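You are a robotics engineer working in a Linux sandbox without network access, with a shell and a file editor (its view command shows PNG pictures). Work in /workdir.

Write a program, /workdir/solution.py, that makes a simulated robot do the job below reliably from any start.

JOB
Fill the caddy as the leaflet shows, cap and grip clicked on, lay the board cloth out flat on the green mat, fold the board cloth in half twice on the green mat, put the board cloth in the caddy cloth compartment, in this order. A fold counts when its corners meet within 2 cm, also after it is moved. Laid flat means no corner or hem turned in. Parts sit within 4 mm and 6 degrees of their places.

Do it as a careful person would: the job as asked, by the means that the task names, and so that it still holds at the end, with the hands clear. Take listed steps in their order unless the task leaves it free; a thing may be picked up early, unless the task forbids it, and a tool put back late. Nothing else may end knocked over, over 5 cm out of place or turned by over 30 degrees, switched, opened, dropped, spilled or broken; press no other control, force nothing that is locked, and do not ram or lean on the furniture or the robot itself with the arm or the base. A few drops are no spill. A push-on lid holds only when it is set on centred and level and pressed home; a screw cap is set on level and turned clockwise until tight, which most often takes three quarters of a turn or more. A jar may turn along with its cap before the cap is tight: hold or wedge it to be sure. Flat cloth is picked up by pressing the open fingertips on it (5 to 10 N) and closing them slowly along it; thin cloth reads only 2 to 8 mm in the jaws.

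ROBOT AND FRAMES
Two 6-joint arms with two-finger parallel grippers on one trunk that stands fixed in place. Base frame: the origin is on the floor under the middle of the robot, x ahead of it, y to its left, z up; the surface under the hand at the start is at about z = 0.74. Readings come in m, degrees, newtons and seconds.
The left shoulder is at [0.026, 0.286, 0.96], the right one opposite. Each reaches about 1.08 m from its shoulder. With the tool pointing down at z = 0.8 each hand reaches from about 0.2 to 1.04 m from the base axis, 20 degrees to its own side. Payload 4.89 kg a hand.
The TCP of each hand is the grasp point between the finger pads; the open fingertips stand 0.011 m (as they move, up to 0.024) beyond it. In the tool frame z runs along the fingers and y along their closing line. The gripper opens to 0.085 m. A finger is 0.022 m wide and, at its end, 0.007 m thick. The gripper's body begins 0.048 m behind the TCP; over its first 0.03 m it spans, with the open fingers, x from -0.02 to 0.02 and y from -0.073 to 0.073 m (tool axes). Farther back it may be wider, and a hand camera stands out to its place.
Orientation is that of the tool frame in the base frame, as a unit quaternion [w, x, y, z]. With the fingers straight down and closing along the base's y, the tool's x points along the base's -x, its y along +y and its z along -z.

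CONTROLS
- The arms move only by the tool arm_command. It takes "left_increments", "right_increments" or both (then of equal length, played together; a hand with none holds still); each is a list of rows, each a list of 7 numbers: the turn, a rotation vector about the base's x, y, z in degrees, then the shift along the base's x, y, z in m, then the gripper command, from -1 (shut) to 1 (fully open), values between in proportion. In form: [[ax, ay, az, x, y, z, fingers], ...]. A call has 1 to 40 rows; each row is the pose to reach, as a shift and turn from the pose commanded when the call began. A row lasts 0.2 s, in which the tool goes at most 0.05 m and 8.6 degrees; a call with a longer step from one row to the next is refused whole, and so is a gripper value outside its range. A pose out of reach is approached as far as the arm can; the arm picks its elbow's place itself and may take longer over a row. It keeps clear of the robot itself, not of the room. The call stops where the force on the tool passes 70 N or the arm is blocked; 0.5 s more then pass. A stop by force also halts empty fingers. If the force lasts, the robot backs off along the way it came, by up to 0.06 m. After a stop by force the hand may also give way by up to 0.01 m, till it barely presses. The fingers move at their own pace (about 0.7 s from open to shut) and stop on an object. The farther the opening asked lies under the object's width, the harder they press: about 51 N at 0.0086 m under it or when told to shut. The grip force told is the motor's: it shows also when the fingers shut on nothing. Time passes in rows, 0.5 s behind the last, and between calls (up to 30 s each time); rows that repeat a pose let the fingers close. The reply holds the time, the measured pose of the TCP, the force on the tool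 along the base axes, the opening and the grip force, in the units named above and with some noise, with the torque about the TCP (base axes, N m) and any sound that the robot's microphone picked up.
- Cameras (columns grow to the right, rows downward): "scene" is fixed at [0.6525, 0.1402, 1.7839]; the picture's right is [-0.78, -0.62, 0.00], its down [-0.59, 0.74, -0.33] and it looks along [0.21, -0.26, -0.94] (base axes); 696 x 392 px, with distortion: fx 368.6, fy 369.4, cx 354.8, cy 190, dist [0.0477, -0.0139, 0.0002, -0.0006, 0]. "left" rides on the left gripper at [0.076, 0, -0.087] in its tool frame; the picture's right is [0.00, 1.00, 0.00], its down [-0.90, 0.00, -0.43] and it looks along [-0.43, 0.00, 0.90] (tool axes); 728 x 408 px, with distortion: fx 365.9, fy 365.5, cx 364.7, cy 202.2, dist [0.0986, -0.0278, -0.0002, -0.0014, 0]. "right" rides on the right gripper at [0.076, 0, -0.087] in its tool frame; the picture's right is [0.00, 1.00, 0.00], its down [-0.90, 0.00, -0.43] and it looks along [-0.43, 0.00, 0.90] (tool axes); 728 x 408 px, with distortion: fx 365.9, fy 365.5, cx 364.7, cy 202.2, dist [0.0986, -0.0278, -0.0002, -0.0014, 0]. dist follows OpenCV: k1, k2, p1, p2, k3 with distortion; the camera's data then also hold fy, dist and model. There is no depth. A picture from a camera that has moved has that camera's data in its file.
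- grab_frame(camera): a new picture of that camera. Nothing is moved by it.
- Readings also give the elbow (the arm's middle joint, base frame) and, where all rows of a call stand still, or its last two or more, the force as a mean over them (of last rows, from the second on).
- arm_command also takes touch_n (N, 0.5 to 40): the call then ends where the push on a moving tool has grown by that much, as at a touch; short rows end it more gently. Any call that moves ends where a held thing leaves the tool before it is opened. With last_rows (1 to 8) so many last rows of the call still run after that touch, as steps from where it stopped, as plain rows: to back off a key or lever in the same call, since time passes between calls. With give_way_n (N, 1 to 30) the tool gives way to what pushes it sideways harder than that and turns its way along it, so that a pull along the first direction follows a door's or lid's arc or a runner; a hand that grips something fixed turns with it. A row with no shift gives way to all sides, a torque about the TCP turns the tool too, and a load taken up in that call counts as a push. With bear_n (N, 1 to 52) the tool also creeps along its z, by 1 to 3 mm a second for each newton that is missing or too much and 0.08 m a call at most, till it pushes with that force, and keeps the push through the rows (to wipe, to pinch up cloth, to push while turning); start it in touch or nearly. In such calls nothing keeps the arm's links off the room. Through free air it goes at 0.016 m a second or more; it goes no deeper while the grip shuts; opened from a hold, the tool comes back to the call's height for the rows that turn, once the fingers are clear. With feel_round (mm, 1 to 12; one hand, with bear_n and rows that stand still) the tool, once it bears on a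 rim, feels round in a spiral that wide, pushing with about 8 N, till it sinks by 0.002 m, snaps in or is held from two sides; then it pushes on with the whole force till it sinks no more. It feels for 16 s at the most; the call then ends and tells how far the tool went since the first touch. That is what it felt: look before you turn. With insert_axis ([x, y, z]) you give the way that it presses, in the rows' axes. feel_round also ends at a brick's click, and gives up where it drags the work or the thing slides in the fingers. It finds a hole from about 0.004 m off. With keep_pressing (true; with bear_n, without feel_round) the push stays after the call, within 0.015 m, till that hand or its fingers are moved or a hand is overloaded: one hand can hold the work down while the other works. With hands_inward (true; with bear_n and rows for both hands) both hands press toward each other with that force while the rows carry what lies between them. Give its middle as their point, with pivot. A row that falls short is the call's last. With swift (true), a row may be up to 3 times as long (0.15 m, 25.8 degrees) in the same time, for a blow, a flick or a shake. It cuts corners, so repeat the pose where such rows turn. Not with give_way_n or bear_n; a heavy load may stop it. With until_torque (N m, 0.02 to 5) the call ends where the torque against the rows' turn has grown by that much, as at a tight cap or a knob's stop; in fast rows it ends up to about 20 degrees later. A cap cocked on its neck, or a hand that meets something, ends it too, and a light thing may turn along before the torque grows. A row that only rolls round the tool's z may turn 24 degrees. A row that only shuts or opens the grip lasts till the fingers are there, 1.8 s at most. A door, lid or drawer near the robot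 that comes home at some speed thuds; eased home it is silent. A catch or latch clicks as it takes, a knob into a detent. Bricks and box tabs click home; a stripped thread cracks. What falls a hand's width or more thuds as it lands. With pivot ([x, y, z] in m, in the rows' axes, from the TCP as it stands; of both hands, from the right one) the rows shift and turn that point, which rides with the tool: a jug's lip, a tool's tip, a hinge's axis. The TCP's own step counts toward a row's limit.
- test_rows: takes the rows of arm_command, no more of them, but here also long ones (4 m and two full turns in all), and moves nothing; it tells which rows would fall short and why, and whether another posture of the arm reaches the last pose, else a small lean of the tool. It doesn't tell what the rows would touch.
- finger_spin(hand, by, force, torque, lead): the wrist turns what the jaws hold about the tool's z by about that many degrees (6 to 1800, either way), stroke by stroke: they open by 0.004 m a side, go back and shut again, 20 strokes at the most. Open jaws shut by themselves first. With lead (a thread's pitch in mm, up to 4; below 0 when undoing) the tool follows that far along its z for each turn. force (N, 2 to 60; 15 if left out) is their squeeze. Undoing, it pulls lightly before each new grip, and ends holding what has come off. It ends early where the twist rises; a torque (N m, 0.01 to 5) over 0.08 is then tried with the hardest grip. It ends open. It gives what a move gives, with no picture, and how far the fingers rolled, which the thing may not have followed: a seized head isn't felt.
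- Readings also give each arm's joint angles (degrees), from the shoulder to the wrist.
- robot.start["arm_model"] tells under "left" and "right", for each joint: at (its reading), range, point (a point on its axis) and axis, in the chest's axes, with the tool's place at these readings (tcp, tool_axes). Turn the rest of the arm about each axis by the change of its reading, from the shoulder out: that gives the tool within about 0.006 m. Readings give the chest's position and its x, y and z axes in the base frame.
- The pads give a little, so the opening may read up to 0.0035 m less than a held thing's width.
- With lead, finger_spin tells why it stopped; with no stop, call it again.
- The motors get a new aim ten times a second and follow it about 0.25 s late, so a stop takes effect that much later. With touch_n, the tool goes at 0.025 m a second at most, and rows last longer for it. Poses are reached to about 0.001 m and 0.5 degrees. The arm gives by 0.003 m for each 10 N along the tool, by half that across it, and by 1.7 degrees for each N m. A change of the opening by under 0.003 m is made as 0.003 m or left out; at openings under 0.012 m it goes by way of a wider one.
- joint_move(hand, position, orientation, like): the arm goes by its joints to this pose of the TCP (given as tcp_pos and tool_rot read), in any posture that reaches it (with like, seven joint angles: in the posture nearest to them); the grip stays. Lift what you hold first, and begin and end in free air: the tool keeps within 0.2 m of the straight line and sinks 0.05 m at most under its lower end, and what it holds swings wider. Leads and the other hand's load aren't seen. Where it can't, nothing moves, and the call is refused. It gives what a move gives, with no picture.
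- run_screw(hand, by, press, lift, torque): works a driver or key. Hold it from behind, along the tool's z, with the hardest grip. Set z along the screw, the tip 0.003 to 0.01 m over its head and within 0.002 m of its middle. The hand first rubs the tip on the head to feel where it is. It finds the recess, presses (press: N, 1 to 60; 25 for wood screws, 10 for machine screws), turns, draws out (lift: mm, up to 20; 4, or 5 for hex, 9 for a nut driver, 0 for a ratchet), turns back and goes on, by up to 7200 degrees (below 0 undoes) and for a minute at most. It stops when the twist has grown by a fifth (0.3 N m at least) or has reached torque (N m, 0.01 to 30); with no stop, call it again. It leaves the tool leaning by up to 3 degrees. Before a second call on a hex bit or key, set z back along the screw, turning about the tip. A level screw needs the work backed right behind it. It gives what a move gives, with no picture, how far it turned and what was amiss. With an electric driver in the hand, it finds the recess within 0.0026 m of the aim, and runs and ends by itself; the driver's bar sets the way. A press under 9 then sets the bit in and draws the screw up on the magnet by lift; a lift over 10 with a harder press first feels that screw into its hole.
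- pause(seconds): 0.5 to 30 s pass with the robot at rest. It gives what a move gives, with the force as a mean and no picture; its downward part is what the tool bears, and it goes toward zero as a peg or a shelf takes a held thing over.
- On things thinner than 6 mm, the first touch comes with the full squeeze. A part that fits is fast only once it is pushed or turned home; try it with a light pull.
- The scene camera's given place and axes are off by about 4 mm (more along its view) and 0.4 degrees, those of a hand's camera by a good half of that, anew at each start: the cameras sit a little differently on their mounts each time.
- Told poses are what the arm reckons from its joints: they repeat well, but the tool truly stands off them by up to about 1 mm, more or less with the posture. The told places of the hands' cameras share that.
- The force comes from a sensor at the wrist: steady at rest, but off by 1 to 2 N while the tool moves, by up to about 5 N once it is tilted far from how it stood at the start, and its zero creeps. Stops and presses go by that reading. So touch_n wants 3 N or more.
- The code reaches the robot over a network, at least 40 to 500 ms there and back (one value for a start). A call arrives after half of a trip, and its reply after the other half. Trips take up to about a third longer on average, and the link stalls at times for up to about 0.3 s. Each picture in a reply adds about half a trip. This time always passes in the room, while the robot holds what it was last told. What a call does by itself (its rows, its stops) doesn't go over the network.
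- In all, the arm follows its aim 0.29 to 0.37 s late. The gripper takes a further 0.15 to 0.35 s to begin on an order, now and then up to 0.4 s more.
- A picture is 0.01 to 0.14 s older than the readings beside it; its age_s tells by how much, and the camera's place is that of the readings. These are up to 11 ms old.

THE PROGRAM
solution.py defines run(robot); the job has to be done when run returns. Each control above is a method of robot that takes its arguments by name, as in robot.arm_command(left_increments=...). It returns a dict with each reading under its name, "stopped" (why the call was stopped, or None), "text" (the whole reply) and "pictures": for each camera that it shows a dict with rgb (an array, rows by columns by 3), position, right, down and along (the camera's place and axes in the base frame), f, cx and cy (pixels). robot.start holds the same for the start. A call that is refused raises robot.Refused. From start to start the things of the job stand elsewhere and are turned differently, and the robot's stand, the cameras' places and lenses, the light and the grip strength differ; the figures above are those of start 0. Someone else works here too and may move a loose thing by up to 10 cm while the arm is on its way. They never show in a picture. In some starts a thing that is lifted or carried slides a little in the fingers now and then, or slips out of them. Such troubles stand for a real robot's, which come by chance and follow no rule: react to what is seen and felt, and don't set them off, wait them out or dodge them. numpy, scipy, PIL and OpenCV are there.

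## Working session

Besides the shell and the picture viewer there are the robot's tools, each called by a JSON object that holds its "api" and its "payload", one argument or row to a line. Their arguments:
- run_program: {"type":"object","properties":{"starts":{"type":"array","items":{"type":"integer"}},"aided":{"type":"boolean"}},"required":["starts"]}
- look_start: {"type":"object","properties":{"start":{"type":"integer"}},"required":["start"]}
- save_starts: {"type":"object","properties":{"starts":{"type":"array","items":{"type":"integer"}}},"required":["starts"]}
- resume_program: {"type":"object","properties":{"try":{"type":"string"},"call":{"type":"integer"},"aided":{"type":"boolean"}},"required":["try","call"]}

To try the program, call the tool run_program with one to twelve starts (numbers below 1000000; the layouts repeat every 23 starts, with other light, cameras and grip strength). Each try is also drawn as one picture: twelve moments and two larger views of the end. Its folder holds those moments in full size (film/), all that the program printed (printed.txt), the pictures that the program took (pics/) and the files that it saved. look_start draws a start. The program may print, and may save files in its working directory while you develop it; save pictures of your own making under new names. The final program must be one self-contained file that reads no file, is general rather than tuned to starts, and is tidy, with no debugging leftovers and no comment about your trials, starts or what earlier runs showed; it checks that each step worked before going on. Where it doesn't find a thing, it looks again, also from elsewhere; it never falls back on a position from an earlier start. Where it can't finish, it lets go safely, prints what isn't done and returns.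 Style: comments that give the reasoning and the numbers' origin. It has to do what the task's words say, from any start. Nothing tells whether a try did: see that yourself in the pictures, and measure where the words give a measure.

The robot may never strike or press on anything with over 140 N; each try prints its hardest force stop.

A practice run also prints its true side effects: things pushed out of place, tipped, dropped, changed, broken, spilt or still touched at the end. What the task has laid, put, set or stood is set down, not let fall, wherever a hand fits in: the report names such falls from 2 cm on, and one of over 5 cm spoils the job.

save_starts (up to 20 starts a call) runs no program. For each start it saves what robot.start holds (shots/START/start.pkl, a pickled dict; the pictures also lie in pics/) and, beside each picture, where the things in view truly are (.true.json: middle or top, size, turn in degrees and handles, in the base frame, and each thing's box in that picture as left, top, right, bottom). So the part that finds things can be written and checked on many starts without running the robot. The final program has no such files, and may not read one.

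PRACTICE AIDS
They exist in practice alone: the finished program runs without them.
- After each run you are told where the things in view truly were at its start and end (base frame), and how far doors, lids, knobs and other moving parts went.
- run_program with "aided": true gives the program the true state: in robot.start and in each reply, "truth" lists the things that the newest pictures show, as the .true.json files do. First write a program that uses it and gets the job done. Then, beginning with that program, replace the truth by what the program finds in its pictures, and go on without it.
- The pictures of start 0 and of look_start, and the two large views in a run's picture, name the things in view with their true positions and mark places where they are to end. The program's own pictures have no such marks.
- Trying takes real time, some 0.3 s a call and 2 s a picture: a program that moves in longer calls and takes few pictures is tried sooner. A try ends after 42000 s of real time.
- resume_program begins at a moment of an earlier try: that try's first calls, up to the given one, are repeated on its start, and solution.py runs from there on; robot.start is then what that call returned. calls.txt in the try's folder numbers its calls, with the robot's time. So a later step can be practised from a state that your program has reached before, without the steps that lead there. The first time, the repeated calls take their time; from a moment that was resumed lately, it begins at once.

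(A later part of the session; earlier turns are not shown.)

```bash
cd /workdir; cat src/d_kit.py
```

```text
# ---------------------------------------------------------------- filling the caddy

CLEAR_Z = TABLE + 0.155   # the pens, tallest on the table, reach up 0.14
UNDER = {'grip': 'pad', 'cap': 'bottle'}    # what clicks onto what
AMPLE = 0.012             # room beyond this is not worth a more awkward pose


def choose(hand, P, R, cost, gap, balls, load=None, between=np.empty((0, 4))):
    """The best of these hand poses, and a straight way from it up above everything.

    `load` is a held Thing in the tool's frame, `between` the balls of what is to come between
    the jaws. Returns (index, way up, room) or None.
    """
    index = np.flatnonzero(in_reach(hand, P, R) & (lowest(P, R, gap) > TABLE + 0.0015))
    if not len(index):
        return None
    balls = balls[norm(balls[:, :2] - P[:, :2].mean(0)) < 0.3]
    index = index[np.argsort(cost[index])][:4000]
    room = np.concatenate([clearance(hand, P[part], R[part], gap, balls)
                           for part in np.array_split(index, len(index) // 400 + 1)])

    def price(k, room):
        return cost[k] + 8000 * np.maximum(AMPLE - room, 0)

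    best = None
    slants = grid([0, -0.015, -0.035, -0.06, -0.1], [0, -0.03, 0.03, -0.08, 0.08])
    shares = np.linspace(0.12, 1, 8)
    for j in np.argsort(price(index, room))[:40]:
        k = index[j]
        if best and price(k, room[j]) >= best[0]:
            break
        carried = np.empty((0, 4))
        if load is not None:
            carried = load.out_of(P[k], R[k]).balls()
        bottom = min([lowest(P[k], R[k], gap), *(carried[:, 2] - carried[:, 3])])
        for slant in slants:
            way = at(slant, max(CLEAR_Z - bottom, 0.03))
            path, same = P[k] + shares[:, None] * way, np.repeat(R[k][None], len(shares), 0)
            if not in_reach(hand, path, same).all():
                continue
            free = min(room[j], clearance(hand, path, same, gap, balls).min(),
                       clearance(hand, path, same, gap, between).min() * 2)
            if load is not None:
                free = min(free, *(0.006 + room_between(carried + [*(share * way), 0], balls)
                                   for share in shares[1:]))
            total = price(k, free) + 60 * norm(slant)
            if best is None or total < best[0]:
                best = (total, k, way, free)
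    return best[1:] if best else None


class Slipped(Exception):
    """The part is no longer in the jaws."""


class Kit:
    """Puts the parts into the caddy with the right hand."""

    def __init__(self, arms, eyes):
        self.arms, self.eyes = arms, eyes
        self.things = eyes.things

    def travel(self, pose, gap):
        """Go to a pose above everything, from another such pose."""
        self.arms.gap[RIGHT] = gap
        self.arms.travel(RIGHT, pose)

    def carry(self, *poses, **options):
        """Move with the load, and make sure that it is still there."""
        arms, load = self.arms, self.eyes.load
        done = arms.move(RIGHT, *poses, **options)
        self.things[load.name] = load.out_of(*arms.pose(RIGHT))
        # The jaws are asked to go 7 mm under its width, and only get there without it.
        if arms.opening(RIGHT) < load.shape.width - 0.005 or 'left the tool' in arms.last['text']:
            raise Slipped
        return done

    def rise(self):
        """Open a little, and go straight up until the hand is above everything."""
        arms = self.arms
        self.eyes.load = None
        arms.grip({RIGHT: min(arms.gap[RIGHT] + 0.017, OPEN)}, hold=1)
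        p, R = arms.pose(RIGHT)
        found = choose(RIGHT, p[None], R[None], np.zeros(1), arms.gap[RIGHT], self.eyes.fixed)
        arms.move(RIGHT, (p + (found[1] if found else [-0.05, 0, 0.15]), R), step=0.03)

    # ---- taking

    def grasps(self, part):
        """Hand poses that take a part, their costs, the opening, and which hold it squarely."""
        shape = part.shape
        if shape.length:
            # The jaws close across a box; it comes round to them if they are a little askew.
            spin, lean, roll, flip, back = grid(
                np.arange(-30, 31, 6), np.arange(-54, 55, 3), [0, -8, 8], [0, 180], [0, 0.02, -0.02, 0.035, -0.035]).T
            gap, cost = shape.width + 0.022, abs(spin) + 300 * abs(back) + 0.3 * abs(lean)
            square = (spin == 0) & (roll == 0) & (back == 0)
        else:
            spin, lean, roll, flip = grid(
                np.arange(-180, 180, 5), np.arange(0, 61, 3), [0, -8, 8, -16, 16], [0, 180]).T
            # What has fallen over is taken half way between, so that the hand can stand it up.
            gap, cost = shape.width + 0.014, 0.3 * abs(lean - (0 if part.upright else 42))
            square, back = (roll == 0) & (part.upright or bool(shape.grip_z)), 0 * spin
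        R = tool(spin, lean, roll) @ rz(flip)
        # The pads' middle, 5 mm beyond the TCP, goes on the part's axis.
        P = -0.005 * R[:, :, 2] * [1, 1, 0] + back[:, None] * [1, 0, 0]
        if shape.grip_z:
            P[:, 2] = shape.grip_z
        else:
            # Low parts are held by their upper part, so that the fingers clear their seat.
            slope = tip(shape.width) * R[:, 2, 2] - 0.011 * abs(R[:, 2, 0])
            P[:, 2] = np.where(square & (abs(lean) < 25), 0.0065, 0.003) - slope + gap / 2 * abs(R[:, 2, 1])
        P, R = part.place(P), part.R @ R
        if not part.upright:
            floor = part.place(shape.outline)[:, 2].min()
            P[:, 2] += np.maximum(floor + 0.002 - lowest(P, R, shape.width), 0)
            cost = cost + 100 * abs(R[:, 2, 1])     # both fingers have to get down beside it
        return P, R, cost + abs(roll) + 15 * ~square + 0.02 * abs(posture(RIGHT, P, R)[1]), gap, square

    def plan_take(self, part):
        """The hand's pose and opening, its way up, the room it has, and if it holds squarely."""
        P, R, cost, gap, square = self.grasps(part)
        if part.name in PENS:
            cost = cost + 30 * (R[:, 2, 2] < -0.97)   # a lean of 14 degrees reaches every hole
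        balls = self.eyes.obstacles(part.name)
        found = choose(RIGHT, P, R, cost, gap, balls, between=part.balls())
        if found is None:
            return None
        k = found[0]
        found = choose(RIGHT, P[[k]], R[[k]], cost[[k]], gap, balls, part.into(P[k], R[k]), part.balls()) or found
        return P[k], R[k], gap, found[1], found[2], square[k]

    def approach(self, name):
        """Bring the open hand to just above a part, looking twice that it is still there."""
        arms, eyes = self.arms, self.eyes
        for _ in range(5):
            part = self.things[name]
            plan = self.plan_take(part)
            if plan is None or plan[4] < 0.001:
                raise Trouble(f'there is no room to take the {name}')
            p, R, gap, way, room, square = plan
            dbg('take', name, part.p, 'lean %.0f' % np.degrees(np.arccos(-R[2, 2])), 'roll %.0f' % posture(RIGHT, p, R)[1], way, room, square)  #DBG
            self.travel((p + way, R), gap)
            grasp = (p - part.middle, R)
            for share in (0.3, None):
                seen = eyes.check(name, eyes.snap(RIGHT))
                now = self.things[name]
                if not seen or norm(now.p - part.p) > 0.006:
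                    break
                swing = rz(wrap(now.yaw - part.yaw) if part.shape.length else 0)
                p, R = now.middle + swing @ grasp[0], swing @ grasp[1]
                if share is None:
                    return p, R, way, square
                arms.move(RIGHT, (p + share * way, R), step=0.035, hold=1)
            dbg('MOVED', name, seen, loud=True)  #DBG
            arms.move(RIGHT, (p + way, R))
            if not seen:
                eyes.find(name)
        raise Trouble(f'the {name} does not keep still')

    def take(self, name):
        """Grip a part and lift it clear. True if it sits squarely in the jaws."""
        arms = self.arms
        p, R, way, square = self.approach(name)
        part = self.things[name]
        arms.move(RIGHT, (p + 0.02 * unit(way), R), step=0.03)
        arms.move(RIGHT, (p, R), touch_n=6)
        dbg('  at', arms.pos(RIGHT) - p, arms.force(RIGHT))  #DBG
        if norm(arms.pos(RIGHT) - p) > 0.004:
            raise Slipped   # a finger has landed on something
        arms.grip({RIGHT: part.shape.width - 0.007}, rows=2, hold=2)
        dbg('  held', arms.opening(RIGHT), arms.last['right_grasp_force'], arms.force(RIGHT), arms.pos(RIGHT) - p)  #DBG
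        p, R = arms.pose(RIGHT)
        self.eyes.load = load = Thing(name, part.p, part.R).into(p, R)
        if abs(arms.opening(RIGHT) - part.shape.width + 0.001) > 0.004:
            raise Slipped
        load.p[1] -= load.middle[1] if square else 0    # the jaws have centred it
        first = 0.032 if part.sunk > 0.02 else 0.004    # straight up out of a hole
        self.carry((p + first * UP, R), (p + way, R), step=0.03)
        return square

    def check_load(self, picture):
        """Allow for a part that has slid down in the jaws. False if it has come askew."""
        pose = self.arms.pose(RIGHT)
        held = self.eyes.load.out_of(*pose)
        now = max((fit(held.moved(np.array([0, 0, -slid, 0, 0, 0])), [picture], IN_HAND)
                   for slid in (0, 0.004, 0.009)), key=lambda thing: round(thing.match, 1))
        dbg('  load', held.name, 'match %.2f views %.2f' % (now.match, now.views), ((now.p - held.p) * 1000).round(1))  #DBG
        self.eyes.audit(held.name, held, 'inhand')  #DBG
        if now.match >= FOUND and abs(now.p[2] - held.p[2]) > 0.003:
            self.eyes.load = now.into(*pose)
        return now.match >= 0.5 or now.views < 0.1

    # ---- putting

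    def plan_put(self, goal, skip=()):
        """The hand pose that holds the load at its goal, and the way down to it."""
        load = self.eyes.load
        turns = np.array([0., 180.]) if load.shape.length else np.arange(0., 360., 5)
        R = goal.R @ rz(turns) @ load.R.T
        P = goal.p - R @ load.p
        cost = 0.05 * abs(posture(RIGHT, P, R)[1] - posture(RIGHT, *self.arms.pose(RIGHT))[1])
        balls = self.eyes.obstacles(load.name, *skip)
        found = choose(RIGHT, P, R, cost, load.shape.width + 0.01, balls, load)
        if found is None or found[2] < 0.002:
            return None
        return P[found[0]], R[found[0]], found[1]

    def let_go(self, way):
        arms = self.arms
        arms.grip({RIGHT: self.eyes.load.shape.width + 0.01}, hold=1)
        self.eyes.load = None
        p = arms.pos(RIGHT)
        arms.move(RIGHT, (p + 0.015 * UP, None), (p + way, None), step=0.03, hold=1)

    def free_spot(self, name):
        spots = grid(np.arange(0.66, 0.87, 0.02), self.eyes.mat.p[1] - np.arange(0.2, 0.8, 0.02), [TABLE])
        balls = self.eyes.obstacles(name)
        free = (norm(spots[:, None, :2] - balls[:, :2]) - balls[:, 3]).min(1)
        caddy = self.things['caddy']
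        free[(abs((spots - caddy.p) @ caddy.R)[:, :2] < CADDY_HALF).all(1)] = 0
        free[self.eyes.on_mat(spots, 0.07)] = 0
        return spots[np.argmax(np.minimum(free, 0.13) - 0.05 * norm(spots - [0.78, -0.4, TABLE]))]

    def set_down(self):
        """Stand the held part on a free spot nearby, to take it again more squarely."""
        load = self.eyes.load
        goal = Thing(load.name, self.free_spot(load.name), rz(load.out_of(*self.arms.pose(RIGHT)).yaw))
        plan = self.plan_put(goal)
        if plan is None:
            raise Trouble(f'there is no room to set the {load.name} down')
        p, R, way = plan
        self.carry((p + way, R))
        self.carry((p + 0.025 * UP, R), step=0.035)
        self.carry((p - 0.01 * UP, R), touch_n=3)
        dbg('  set down', load.name, goal.p, self.arms.pos(RIGHT) - p)  #DBG
        self.let_go(way)
        self.things[load.name] = goal

    def seat(self, name):
        """Where a part belongs, and how deep it sinks on its way there."""
        caddy = self.things['caddy']
        level = rz(caddy.yaw)
        if name in UNDER:
            under = next(thing for thing in caddy.carried() if thing.name == UNDER[name])
            height, depth = (0.0145, 0.009) if name == 'grip' else (0.091, 0.025)
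            return Thing(name, under.p + height * UP, rz(under.yaw)), depth
        spot = (RECESS if name == 'pad' else BOTTLE_HOLE if name == 'bottle'
                else PEN_HOLES[self.eyes.dots.index(name)])
        depth = CADDY_TOP - spot[2]
        return Thing(name, caddy.place(at(spot, CADDY_TOP)) - depth * UP, level, sunk=depth + 0.002), depth

    def press(self):
        """Bear straight down, harder and harder, until a snap is heard; it may take 45 N."""
        arms = self.arms
        for force in (20, 36, 52):
            if not self.snapped():
                arms.send({RIGHT: [arms.pose(RIGHT)] * 6}, bear_n=force, insert_axis=[0, 0, -1])
                dbg('  press', force, arms.pos(RIGHT), arms.force(RIGHT), arms.opening(RIGHT))  #DBG

    def snapped(self):
        """A part snaps as it goes home, and pops if it is pulled off again."""
        return self.arms.heard.rfind('snap') > self.arms.heard.rfind('pop')

    def press_on_top(self, name):
        """Press a part home with the shut fingertips, for want of a snap while it was held."""
        arms, part = self.arms, self.things[name]
        R = arms.rot(RIGHT)
        p = part.place([0, 0, part.shape.height]) - tip(0) * R[:, 2]
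        self.travel((at(p, max(p[2] + 0.03, arms.pos(RIGHT)[2])), R), 0)
        arms.move(RIGHT, (p + 0.015 * UP, R))
        arms.move(RIGHT, (p - 0.006 * UP, R), touch_n=6)
        self.press()
        arms.travel(RIGHT, (at(p, CLEAR_Z + 0.03), R))
        arms.grip({RIGHT: OPEN})

    def insert(self):
        """Put the held part into its seat. False if the hand cannot get there as it holds it."""
        arms, eyes = self.arms, self.eyes
        name = eyes.load.name
        skip = ('caddy', UNDER.get(name))
        for _ in range(4):
            plan = self.plan_put(self.seat(name)[0], skip)
            if plan is None:
                return False
            p, R, way = plan
            dbg('put', name, p, 'roll %.0f' % posture(RIGHT, p, R)[1], way)  #DBG
            caddy = self.things['caddy']
            aside = -0.04 * caddy.R[:, 1] if eyes.load.shape.length else 0   # a box would hide the holes
            self.carry((p + way + aside, R), hold=1)
            picture = eyes.snap(RIGHT)
            if not self.check_load(picture):
                return False
            if not eyes.check('caddy', picture):
                eyes.find('caddy')
            elif norm(self.things['caddy'].p - caddy.p) < 0.006:
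                # A second look from close by leaves the least of the camera's error.
                goal, depth = self.seat(name)
                above = min((R for R in self.turned_like(goal, R)), key=lambda Q: norm(turn_of(Q @ R.T)))
                p, R = goal.p - above @ eyes.load.p, above
                self.carry((p + way, R), (p + (depth + 0.025) * UP, R), step=0.03, hold=1)
                if eyes.check('caddy', eyes.snap(RIGHT)) and norm(self.seat(name)[0].p - goal.p) < 0.004:
                    break
                self.carry((p + way, R))
                eyes.find('caddy')
            dbg('MOVED caddy', loud=True)  #DBG
        else:
            raise Trouble('the caddy does not keep still')
        goal, depth = self.seat(name)
        p = goal.p - R @ eyes.load.p
        arms.heard = ''
        self.carry((p + (depth + 0.008) * UP, R), step=0.02)
        self.carry((p - 0.004 * UP, R), touch_n=4, hold=1)
        dbg('  touch', name, arms.pos(RIGHT) - p, arms.force(RIGHT))  #DBG
        high = arms.pos(RIGHT)[2] - p[2]
        if name == 'pad' and high > 0.002:
            self.tap_round(p, R, high)
        elif high > max(0.004, min(depth - 0.004, 0.007)):   # it stands on a rim
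            arms.send({RIGHT: [arms.pose(RIGHT)] * 3}, bear_n=8, feel_round=3, insert_axis=[0, 0, -1])
            dbg('  felt', name, arms.pos(RIGHT) - p, arms.force(RIGHT), arms.opening(RIGHT))  #DBG
        if name in UNDER:
            arms.grip({RIGHT: 0}, hold=1)   # the hardest grip, or the jaws slide down the part
            self.press()
            dbg('  CLICK', name, self.snapped(), arms.pos(RIGHT) - p, loud=not self.snapped())  #DBG
        else:
            arms.shift(RIGHT, arms.force(RIGHT) * 0.0003)   # the arm gives 0.3 mm a newton
        self.let_go(way)
        self.things[name] = goal
        return True

    def tap_round(self, p, R, high):
        """Try the pad a little to each side until it sinks; felt round, it would drag the caddy.

        The recess is 5 mm deep and leaves it 1 to 1.2 mm a side.
        """
        sides = grid([0, -1, 1], [0, -1, 1])[[1, 2, 3, 6, 4, 5, 7, 8]]
        for side in [*(0.0015 * sides), *(0.003 * sides[:4]), (0, 0)]:
            q = p + self.things['caddy'].R @ at(side, 0)
            self.carry((at(self.arms.pos(RIGHT), p[2] + high + 0.003), R), (q + (high + 0.003) * UP, R))
            self.carry((q - 0.004 * UP, R), touch_n=4, hold=1)
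            dbg('  tap', side, self.arms.pos(RIGHT) - p, loud=True)  #DBG
            if self.arms.pos(RIGHT)[2] - p[2] < high - 0.0025:
                break

    def turned_like(self, goal, R):
        """The hand's orientations near R that hold the load as its goal lies."""
        load = self.eyes.load
        return goal.R @ rz([0, 180]) @ load.R.T if load.shape.length else [R]

    def in_place(self, name):
        """Whether a part sits in its seat; from then on the caddy carries it."""
        part, goal, caddy = self.things[name], self.seat(name)[0], self.things['caddy']
        askew = abs(wrap(part.yaw - goal.yaw, 180)) if part.shape.length else 0
        # All but the pad are held to a millimetre by their holes, if they are in them at all.
        if norm(part.p - goal.p) > (0.003 if name == 'pad' else 0.007) or part.R[2, 2] < np.cos(np.radians(5)) or askew > 5:
            return False
        if name in UNDER and not self.snapped():
            dbg('NO SNAP', name, loud=True)  #DBG
            self.press_on_top(name)
            if not self.snapped():
                raise Trouble(f'the {name} does not click on')
        del self.things[name]
        caddy.contents = (*caddy.contents, goal.into(caddy.p, caddy.R))
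        return True

    def fit(self, name):
        eyes = self.eyes
        self.arms.heard = ''
        for _ in range(7):
            try:
                if not (self.take(name) and self.insert()):
                    self.set_down()
                    continue
                picture = eyes.snap(RIGHT)
                if eyes.check(name, picture) and eyes.check('caddy', picture) and self.in_place(name):
                    return
                dbg('NOT IN PLACE', name, loud=True)  #DBG
            except Slipped:
                dbg('SLIPPED', name, self.arms.last['time'], self.arms.pos(RIGHT), loud=True)  #DBG
                self.rise()
            eyes.find(name, also=[self.seat(name)[0]])
            dbg('   found', name, self.things[name].p, self.things[name].R[2, 2], loud=True)  #DBG
            if self.in_place(name):
                return
        raise Trouble(f'the {name} is not in its place')

    # ---- the caddy

    def slide_caddy(self, stops):
        """Hold the compartment's wall and slide the caddy through these (x, y, yaw)."""
        arms, eyes, caddy = self.arms, self.eyes, self.things['caddy']
        holds = [(caddy.place([x, y, 0.037]), spin) for x, y, spin in
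                 [(-0.1025, -0.02, 90), (0.1025, -0.02, 90), (-0.1025, -0.09, 90), (0.1025, -0.09, 90),
                  (0, -0.1535, 0)]]
        P = np.array([p for p, _ in holds for _ in range(14)])
        R = np.array([tool(caddy.yaw + spin + flip, lean) for _, spin in holds
                      for flip in (0, 180) for lean in (0, -10, 10, -20, 20, -30, 30)])
        cost = 100 * (1 + R[:, 2, 2]) + 30 * norm(P - caddy.p)
        poses, start = [], np.array([*caddy.p[:2], caddy.yaw])
        for stop in stops:
            stop = np.array([*stop[:2], start[2] + wrap(stop[2] - start[2])])
            count = int(max(norm(stop[:2] - start[:2]) / 0.02, abs(stop[2] - start[2]) / 6)) + 1
            poses += [start + (stop - start) * k / count for k in range(1, count + 1)]
            start = stop
        moved = [(at(s, caddy.p[2]) + (P - caddy.p) @ rz(s[2] - caddy.yaw).T, rz(s[2] - caddy.yaw) @ R)
                 for s in poses]
        rolls = np.array([posture(RIGHT, *pose)[1] for pose in [(P, R), *moved]])
        fine = np.all([in_reach(RIGHT, *pose) for pose in moved], 0) & (abs(np.diff(rolls, axis=0)).max(0) < 90)
        found = fine.any() and choose(RIGHT, P[fine], R[fine], cost[fine], 0.03, eyes.obstacles('caddy'))
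        if not found:
            raise Trouble('there is no hold on the caddy')
        k, way = np.flatnonzero(fine)[found[0]], found[1]
        self.travel((P[k] + way, R[k]), 0.03)
        arms.move(RIGHT, (P[k] + 0.03 * UP, R[k]), step=0.035)
        held = arms.move(RIGHT, (P[k], R[k]), touch_n=6)
        if held:
            arms.grip({RIGHT: 0}, rows=2, hold=2)
            dbg('wall', arms.opening(RIGHT), arms.force(RIGHT), arms.pos(RIGHT) - P[k])  #DBG
            # The wall is 5 mm thick, and pulls sideways only if it is not where it was seen.
            held = 0.002 < arms.opening(RIGHT) < 0.007
        if held:
            arms.send({RIGHT: [(p[k], r[k]) for p, r in moved + moved[-1:]]})
            dbg('slid', arms.force(RIGHT), arms.torque(RIGHT))  #DBG
            self.things['caddy'] = caddy.into(P[k], R[k]).out_of(*arms.pose(RIGHT))
        arms.grip({RIGHT: 0.03}, hold=1)
        p = arms.pos(RIGHT)
        arms.move(RIGHT, (p + 0.03 * UP, None), (p + [-0.02, 0, 0.155], None))
        self.see_caddy()

    def see_caddy(self):
        """Look at the block from the compartment's side, where the pens hide least of it."""
        caddy = self.things['caddy']
        self.arms.gap[RIGHT] = OPEN
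        picture = self.eyes.look(RIGHT, caddy.place([0, 0.12, CADDY_TOP]), np.clip(wrap(caddy.yaw + 90), -90, 90), 0.3)
        if not self.eyes.check('caddy', picture):
            self.eyes.find('caddy')

    def draw_caddy_near(self):
        """Slide the caddy, past the loose parts, until an upright hand reaches its block."""
        caddy = self.things['caddy']
        others = self.eyes.obstacles('caddy', *(thing.name for thing in caddy.contents))
        now = min(room_between(caddy.balls(), others), 0.012) - 0.002
        best = None
        for by in grid(np.arange(-0.16, 0.01, 0.02), np.arange(-0.1, 0.11, 0.02), [0]):
            far = [norm((caddy.place(spot) + by - BASE[RIGHT])[:2]) - limit for spot, limit in
                   [(RECESS, 0.87), (BOTTLE_HOLE, 0.87), (PEN_HOLES[0], 0.935), (PEN_HOLES[3], 0.935)]]
            cost = norm(by) + 10 * max(0, *far)
            # Its middle stays well on the table.
            if caddy.p[0] + by[0] > 0.7 and (best is None or cost < best[0]) and all(
                    room_between(caddy.balls() + [*(by * share), 0], others) > now
                    for share in (0.25, 0.5, 0.75, 1)):
                best = (cost, by)
        if best and norm(best[1]) > 0.005:
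            self.slide_caddy([(*(caddy.p + best[1])[:2], caddy.yaw)])

    def fill(self):
        self.draw_caddy_near()
        order = ['pad', 'grip', 'bottle', 'cap', *self.eyes.dots]
        while order:
            name = order[0]
            plan = self.plan_take(self.things[name])
            if plan is None or plan[4] < 0.004:
                # Pens that box a part in have to go first.
                name = min((pen for pen in order if pen in PENS), default=name,
                           key=lambda pen: norm(self.things[pen].p - self.things[name].p))
                dbg('boxed in', order[0], loud=True)  #DBG
            self.fit(name)
            order.remove(name)

    def park_caddy(self):
        """Slide the caddy off the mat and turn its compartment toward the robot."""
        y = self.eyes.mat.p[1]
        # Any farther right than -0.3, the left hand would not reach into the compartment.
        goal, free = (0.755, max(y - 0.4, -0.3), -90), (0.73, y - 0.365)     # there it can turn without touching
        for _ in range(5):
            caddy = self.things['caddy']
            off = wrap(goal[2] - caddy.yaw)
            if norm(caddy.p[:2] - goal[:2]) < 0.008 and abs(off) < 2.5:
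                return
            yaw = caddy.yaw + np.clip(off, -100, 100)   # the wrist cannot follow a half turn
            stops = [(free[0], caddy.p[1], caddy.yaw), (*free, caddy.yaw), (*free, yaw)] if abs(off) > 6 else [
                (goal[0], caddy.p[1], yaw)]
            self.slide_caddy(stops + [goal] * int(abs(off) <= 100))
        raise Trouble('the caddy is not off the mat')
```

```bash
cd /workdir; cat src/c_see.py src/e_shape.py
```

```text
# ---------------------------------------------------------------- pictures

def looks(colour, rgb):
    """Which pixels have this colour. They are scaled so that the bare table reads 1, 1, 1.

    On that scale the grip reads 1.1, 0.87, 0.24, the cloth 0.88, 0.46, 0.21, the bottle
    0.28, 0.69, 0.68, the mat 0.29, 0.46, 0.39, the caddy 0.72, 0.75, 0.8 and the pad 0.3.
    """
    total = rgb.sum(-1) + 0.05
    r, g, b = (rgb[..., k] / total for k in range(3))
    return {
        'yellow': lambda: (g - b > 0.15) & (g > 0.66 * r) & (r > g),
        'orange': lambda: (r - g > 0.12) & (g - b > 0.03) & (g < 0.68 * r),
        'red': lambda: (r - g > 0.2) & (g - b < 0.06),
        'green': lambda: (g - b > 0.13) & (g - r > 0.15),
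        'blue': lambda: b - np.maximum(r, g) > 0.12,
        'teal': lambda: (b - r > 0.145) & (g - r > 0.13) & (b - g < 0.08),
        'mat': lambda: (g - r > 0.07) & (b - r < 0.16) & (g - b > 0.02) & (g - b < 0.15),
        'black': lambda: (total < 1.55) & (abs(g - r) < 0.06) & (abs(b - g) < 0.06),
        'ink': lambda: total < 1.9,
        'grey': lambda: (total > 1.2) & (b - r > 0.018) & (b - r < 0.08) & (abs(2 * g - r - b) < 0.04),
    }[colour]()


def tint(colour, rgb):
    """How much of the colour there is: 0 for any grey, about 1 for the thing that has it."""
    r, g, b = np.moveaxis(rgb, -1, 0) / (rgb.sum(-1) + 0.05)
    return {'yellow': (np.minimum(r, g) - b) / 0.23, 'teal': (np.minimum(g, b) - r) / 0.2,
            'red': (r - np.maximum(g, b)) / 0.45, 'green': (g - np.maximum(r, b)) / 0.2,
            'blue': (b - np.maximum(r, g)) / 0.35, 'mat': (g - r) / 0.16}[colour]


def border(colour, inside, outside):
    """Whether a step from one colour to the next can be the border of a thing of that colour."""
    if colour == 'mark':    # a hole or a dot, in the caddy's plain top
        return (inside.min(-1) < 0.8 * outside.min(-1)) & (outside.min(-1) > 0.7 * outside.max(-1))
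    if colour == 'black':   # also against the mat, and against the caddy's shaded walls
        return (looks('ink', inside) & (inside.min(-1) > 0.7 * inside.max(-1))
                & ((outside.sum(-1) > 1.3 * inside.sum(-1)) | looks('mat', outside)))
    # Glossy sides, seen at a glance, keep only a third of their colour.
    return (tint(colour, inside) > 0.27) & (tint(colour, outside) < 0.55 * tint(colour, inside))


class Picture:
    """A camera's picture. `mount` is that camera's error: three shifts, three turns."""

    def __init__(self, data, mount, hand=None):
        self.data, self.mount = data, mount
        self.axes = np.stack([data['right'], data['down'], data['along']], 1)
        rgb = cv2.GaussianBlur(data['rgb'].astype(np.float32), (0, 0), 0.7)
        plain = rgb[rgb.min(2) > 0.7 * rgb.max(2)]
        level = plain.sum(1)
        low, high = np.percentile(level, [65, 92])
        self.rgb = rgb / np.median(plain[(level >= low) & (level <= high)], 0)
        self.size = np.array(rgb.shape[1::-1])
        self.free = np.ones(rgb.shape[:2], np.uint8)    # not covered by the hand's own fingers
        if hand:
            p, R, gap = hand
            for side in (-1, 1):
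                pad = grid([-0.012, 0.012], [gap / 2 - 0.001, gap / 2 + 0.009], [tip(gap) + 0.001, -0.02])
                link = np.vstack([grid([-0.013, 0.013], [gap / 2 - 0.001, gap / 2 + 0.019], [tip(gap) - 0.022]),
                                  grid([-0.021, 0.021], [gap / 2 - 0.008, gap / 2 + 0.02], [tip(gap) - 0.04]),
                                  grid([-0.021, 0.021], [gap / 2 - 0.02, 0.075], [-0.06])])
                for points in (pad, link):
                    self.cover(self.free, p + points * [1, side, 1] @ R.T)

    @property
    def eye(self):
        return self.data['position'] + self.axes @ self.mount[:3]

    def rays(self, X, nudge=0):
        """Points in the camera's own frame."""
        mount = self.mount + nudge
        return ((X - self.data['position']) @ self.axes - mount[:3]) @ turn(mount[3:])

    def project(self, X, nudge=0):
        d = self.rays(np.asarray(X, float), nudge)
        x, y = (d[..., k] / np.maximum(d[..., 2], 1e-3) for k in (0, 1))
        k1, k2, p1, p2, _ = self.data['dist']
        r2 = np.minimum(x * x + y * y, 2.)    # the lens's formula turns back outside the picture
        k = 1 + r2 * (k1 + r2 * k2)
        u = x * k + 2 * p1 * x * y + p2 * (r2 + 2 * np.minimum(x * x, 2))
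        v = y * k + 2 * p2 * x * y + p1 * (r2 + 2 * np.minimum(y * y, 2))
        return np.stack([self.data['f'] * u + self.data['cx'],
                         self.data['fy'] * v + self.data['cy']], -1).clip(-3000, 3000)

    def cover(self, mask, X):
        cv2.fillConvexPoly(mask, cv2.convexHull(self.project(X).round().astype(np.int32)), 0)

    def sample(self, uv, image=None):
        uv = uv.astype(np.float32)
        return cv2.remap(self.rgb if image is None else image, uv[..., 0], uv[..., 1], cv2.INTER_LINEAR)

    def outline(self, thing, points, colour, reach, free):
        """Points of a convex piece's outline, their normals, and how far off the picture has them."""
        d = self.rays(thing.place(points))
        if d[:, 2].min() < 0.02:
            return None
        flat = self.data['f'] * d[:, :2] / d[:, 2:]
        a = cv2.convexHull(flat.astype(np.float32), returnPoints=False)[:, 0]
        b = np.roll(a, -1)
        ends = np.cumsum(norm(flat[b] - flat[a]))
        along = np.arange(0.5, ends[-1], 3.)
        k = np.searchsorted(ends, along)
        share = 1 - (ends[k] - along) / norm(flat[b] - flat[a])[k]
        local = points[a[k]] + share[:, None] * (points[b[k]] - points[a[k]])
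        normal = unit(flat[b] - flat[a])[k] @ [[0, -1], [1, 0]]
        uv = self.project(thing.place(local))
        shown = self.sample(uv[:, None] + normal[:, None] * [[-3], [3]], free).min(1) > 0
        clear = local[:, 2] >= max(thing.sunk, thing.shape.foot if thing.shape and thing.R[2, 2] > 0.99 else -1)
        for low, high in thing.shape.printed if thing.shape else ():
            clear &= (local[:, 2] < low) | (local[:, 2] > high)
        shown &= clear
        if not shown.any():
            return None
        local, normal, uv = local[shown], normal[shown], uv[shown]
        t = np.arange(-reach - 2, reach + 2.1, 0.5)
        rgb = self.sample(uv[:, None] + normal[:, None] * t[:, None])
        step = norm(rgb[:, 6:-2] - rgb[:, 2:-6])
        t = t[4:-4]
        score = step * border(colour, rgb[:, :-8], rgb[:, 8:]) * np.exp(-0.5 * (t / reach) ** 2)
        # The edge lies at the middle of the steepest stretch.
        near = abs(t - t[score.argmax(1)][:, None]) < 1.6
        weight = near * np.maximum(step - 0.5 * (step * near).max(1, keepdims=True), 0) + 1e-9
        offset = (weight * t).sum(1) / weight.sum(1)
        found = score.max(1) > 0.015
        if colour == 'black':   # a line of shadow is dark as well, but only for a pixel or two
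            found &= border(colour, *self.sample(uv[:, None] + normal[:, None] * (offset[:, None] + [-6, 2])[..., None]).swapaxes(0, 1))
        return local, normal, np.where(found, offset, np.nan), shown.sum() / clear.sum()


# How far a fit may move a thing from its first guess: three shifts, three turns.
STANDING = (0.05, 0.05, 1e-5, 0.005, 0.005, 20)
LYING = (0.05, 0.05, 0.003, 0.5, 0.5, 20)           # on the table, the mat or the caddy's floor
ANY_WAY = (0.05, 0.05, 0.02, 20, 20, 20)
IN_HAND = (0.0003, 0.0003, 0.01, 0.2, 0.2, 0.2)     # what slides, slides down


def fit(thing, pictures, freedom, others=(), reaches=(8, 5, 3, 2.5), calibrate=False):
    """Move a thing until its outline lies on the pictures' edges.

    `others` may hide it. With `calibrate` the camera's mount is fitted too. The result has
    `match`, the share of its outline in view that lies on an edge, and `views`, the sum over
    the pictures and its pieces of the share that is in view.
    """
    frees = []
    for picture in pictures:
        frees.append(picture.free.copy())
        for other in [*others, *thing.carried()]:
            if other.hides(thing, picture.eye):
                picture.cover(frees[-1], other.place(other.shape.outline))
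        for bottle in (other for other in [thing, *others] if other.name == 'bottle'):
            picture.cover(frees[-1], bottle.place(BOTTLE_NECK))
    # The mounts are off by some 2.5 mm and 0.25 degrees.
    sigma = np.array([*freedom, *([0.003] * 3 + [0.3] * 3 if calibrate else [])])
    nudges = np.diag(np.tile([1e-4] * 3 + [0.05] * 3, len(sigma) // 6))
    total = np.zeros(len(sigma))
    for reach in reaches:
        slopes, offsets, views = [], [], []
        for picture, free in zip(pictures, frees):
            found = [picture.outline(thing, points, colour, reach, free) for points, colour in thing.pieces()]
            found = [f for f in found if f is not None]
            if found:
                local, normal, offset = (np.concatenate([f[k] for f in found]) for k in range(3))
                uv = picture.project(thing.place(local))
                slopes.append(np.stack([
                    ((picture.project(thing.moved(n[:6]).place(local), n[6:] if calibrate else 0) - uv)
                     * normal).sum(1) / n.sum() for n in nudges], 1))
                offsets.append(offset)
                views.append(sum(f[3] for f in found))
        if not offsets:
            return thing.rated(0, 0)
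        J, r = np.vstack(slopes), np.concatenate(offsets)
        count, J, r = len(r), J[~np.isnan(r)], r[~np.isnan(r)]
        step = np.zeros(len(sigma))
        for scale in np.array([1, 0.5, 0.3, 0.3]) * reach:
            weight = 0.5 / (1 + ((r - J @ step) / scale) ** 2) ** 2
            step = np.linalg.solve(J.T * weight @ J + np.diag(sigma ** -2.),
                                   J.T @ (weight * r) - total / sigma ** 2)
        thing, total = thing.moved(step[:6]), total + step
        if calibrate:
            pictures[0].mount += step[6:]
    # Shadows and the gap round a seated part add some 0.7 mm to the picture's own blur.
    slack = 0.55 * reach + 0.0007 * pictures[-1].data['f'] / norm(thing.p - pictures[-1].eye)
    return thing.rated(np.sum(abs(r - J @ step) < slack) / count, sum(views))


class Plan:
    """A grid over the table, on which pictures are laid as seen from straight above."""

    def __init__(self, low, high, cell):
        self.low, self.cell = np.array(low[:2], float), cell
        xs, ys = (np.arange(low[k], high[k], cell) for k in (0, 1))
        self.xy = grid(xs, ys).reshape(len(xs), len(ys), 2)

    def where(self, picture, z):
        return picture.project(np.dstack([self.xy, np.full(self.xy.shape[:2], z)]))

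    def votes(self, pictures, colour, z):
        """For each cell, the share of the pictures that has the colour at this height."""
        yes, shown = 0, 0
        for picture in pictures:
            uv = self.where(picture, z)
            free = picture.sample(uv, picture.free) > 0
            yes, shown = yes + (looks(colour, picture.sample(uv)) & free), shown + 1. * free
        return (yes / np.maximum(shown, 1)).astype(np.float32)

    def read(self, image, xy):
        """The image's values at these places."""
        index = np.clip(((xy - self.low) / self.cell).round().astype(int), 0, np.array(image.shape) - 1)
        return image[index[..., 0], index[..., 1]]

    def blur(self, image, width):
        return cv2.GaussianBlur(np.float32(image), (0, 0), width / self.cell)

    def disc(self, radius):
        size = 2 * round(radius / self.cell) + 1
        return cv2.getStructuringElement(cv2.MORPH_ELLIPSE, (size, size))

    def peaks(self, score, count, apart):
        top = (score == cv2.dilate(score, self.disc(apart))) & (score > 0.3 * score.max()) & (score > 0)
        return self.xy[top][np.argsort(-score[top])[:count]]

    def patches(self, mask, least, bridge):
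        """The cells of each patch of at least that area, the largest first. Gaps are bridged."""
        mask = cv2.morphologyEx(np.uint8(mask), cv2.MORPH_CLOSE, self.disc(bridge / 2))
        _, labels, stats, _ = cv2.connectedComponentsWithStats(mask)
        areas = stats[1:, cv2.CC_STAT_AREA] * self.cell ** 2
        return [self.xy[labels == k + 1] for k in np.argsort(-areas) if areas[k] >= least]


def rectangle(xy):
    """The middle of the smallest rectangle round these points, and its long side's bearing."""
    corners = cv2.boxPoints(cv2.minAreaRect(xy.astype(np.float32)))
    return corners.mean(0), bearing(max(corners[1:3] - corners[:2], key=norm))
# ---------------------------------------------------------------- seeing the cloth

CLOTH = 0.293   # its side, measured when it lies flat
NEAR_RIGHT, NEAR_LEFT, FAR_LEFT, FAR_RIGHT = range(4)
Corner = namedtuple('Corner', 'xy angle into index')


class Outline:
    """The cloth's border as seen from above: anticlockwise, with a point to a millimetre."""

    def __init__(self, plan, mask):
        found = cv2.findContours(np.uint8(mask), cv2.RETR_EXTERNAL, cv2.CHAIN_APPROX_NONE)[0]
        cells = max(found, key=cv2.contourArea)[:, 0]
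        self.area = cv2.contourArea(cells) * plan.cell ** 2
        xy = plan.xy[cells[:, 1], cells[:, 0]]
        xy = (np.roll(xy, 1, 0) + xy + np.roll(xy, -1, 0)) / 3
        length = np.cumsum(norm(xy - np.roll(xy, 1, 0)))
        self.xy = np.stack([np.interp(np.arange(0, length[-1], 0.001), length, xy[:, k], period=length[-1])
                            for k in (0, 1)], 1)
        self.middle = (self.xy.min(0) + self.xy.max(0)) / 2
        self.quad = self.four_sides()

    def corners(self):
        """Where the border turns sharply outward."""
        behind, ahead = (unit(np.roll(self.xy, k, 0) - self.xy) for k in (22, -22))
        angle = (bearing(behind.T) - bearing(ahead.T)) % 360
        sharpest = np.min([np.roll(angle, k) for k in range(-15, 16)], 0)
        return [Corner(self.xy[k], angle[k], unit(behind[k] + ahead[k]), k)
                for k in np.flatnonzero((angle < 150) & (angle == sharpest))]

    def depth(self, xy):
        """How far inside the border a point lies."""
        return cv2.pointPolygonTest(np.float32(1000 * self.xy), tuple(1000. * xy), True) / 1000

    def hems(self):
        """Stretches of the border that may be one whole hem, each with how unlike that it looks."""
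        for a, b in permutations(self.corners(), 2):
            stretch = np.roll(self.xy, -a.index, 0)[:(b.index - a.index) % len(self.xy)]
            arc, chord = 0.001 * len(stretch), norm(a.xy - b.xy)
            odd = sum(max(abs(corner.angle - 88) - 10, 0) for corner in (a, b))
            yield abs(arc - CLOTH) / 0.03 + (arc - chord) / 0.02 + odd / 50, stretch

    def four_sides(self):
        """Where straight lines along its four sides meet, whether or not the cloth gets there."""
        middle, along = rectangle(self.xy)
        R = rz(wrap(along, 90))[:2, :2]
        local = (self.xy - middle) @ R
        share = local / abs(local).max(0)
        lines = []
        for axis, way in ((1, -1), (0, -1), (1, 1), (0, 1)):
            side = local[(way * share[:, axis] > 0) & (abs(share[:, 1 - axis]) < 0.8)]
            slope, offset = np.polyfit(side[:, 1 - axis], side[:, axis], 1)
            lines.append(([1, -slope] if axis == 0 else [-slope, 1], offset))
        return middle + np.array([np.linalg.solve([a[0], b[0]], [a[1], b[1]])
                                  for a, b in zip(lines, lines[1:] + lines[:1])]) @ R.T

    @property
    def sides(self):
        """The lengths of the near, left, far and right side."""
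        return norm(np.roll(self.quad, -1, 0) - self.quad)

    @property
    def missing(self):
        """How far the cloth falls short of each of those four corners."""
        return norm(self.quad[:, None] - self.xy).min(1)

    def inside(self, corner, by):
        """The point that lies so far from both sides at that corner."""
        return self.quad[corner] + by * unit(self.quad[[corner - 1, corner - 3]] - self.quad[corner]).sum(0)

    def crossing(self, start, way):
        """Where a line from a point on the cloth leaves it."""
        off = self.xy - start
        ahead = off @ way
        return start + way * ahead[(ahead > 0) & (norm(off - ahead[:, None] * way) < 0.012)].mean()

    def spots(self):
        """Places all over the cloth, the innermost first, for when no corner can be taken."""
        points = grid(*(np.arange(low, high, 0.02) for low, high in zip(self.xy.min(0), self.xy.max(0))))
        return [Corner(xy - 0.028 * heading(way), 180, heading(way), 0)
                for xy in sorted(points, key=self.depth, reverse=True)[:20] for way in (0, 90, -90)]


def bared_strip(picture, hem, out):
    """Where the lower layer ends, and how far from there the upper one's hem shows as a dark line."""
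    inward, aside = np.arange(-0.012, 0.035, 0.0005), np.arange(-0.012, 0.0121, 0.001)
    xy = hem - inward[:, None, None] * out + aside[:, None] * [-out[1], out[0]]
    rgb = picture.sample(picture.project(np.dstack([xy, np.full(xy.shape[:2], MAT_Z + 0.002)])))
    edge = (looks('orange', rgb).mean(1) > 0.5).argmax()
    red = cv2.blur(rgb[..., 0], (3, 1))
    dark = 1 - red / cv2.morphologyEx(red, cv2.MORPH_CLOSE, np.ones((9, 1), np.uint8))
    dark[:edge + 4] = 0
    line = np.median(inward[dark.argmax(0)]) if np.median(dark.max(0)) > 0.06 else inward[edge]
    return hem - inward[edge] * out, line - inward[edge]
```

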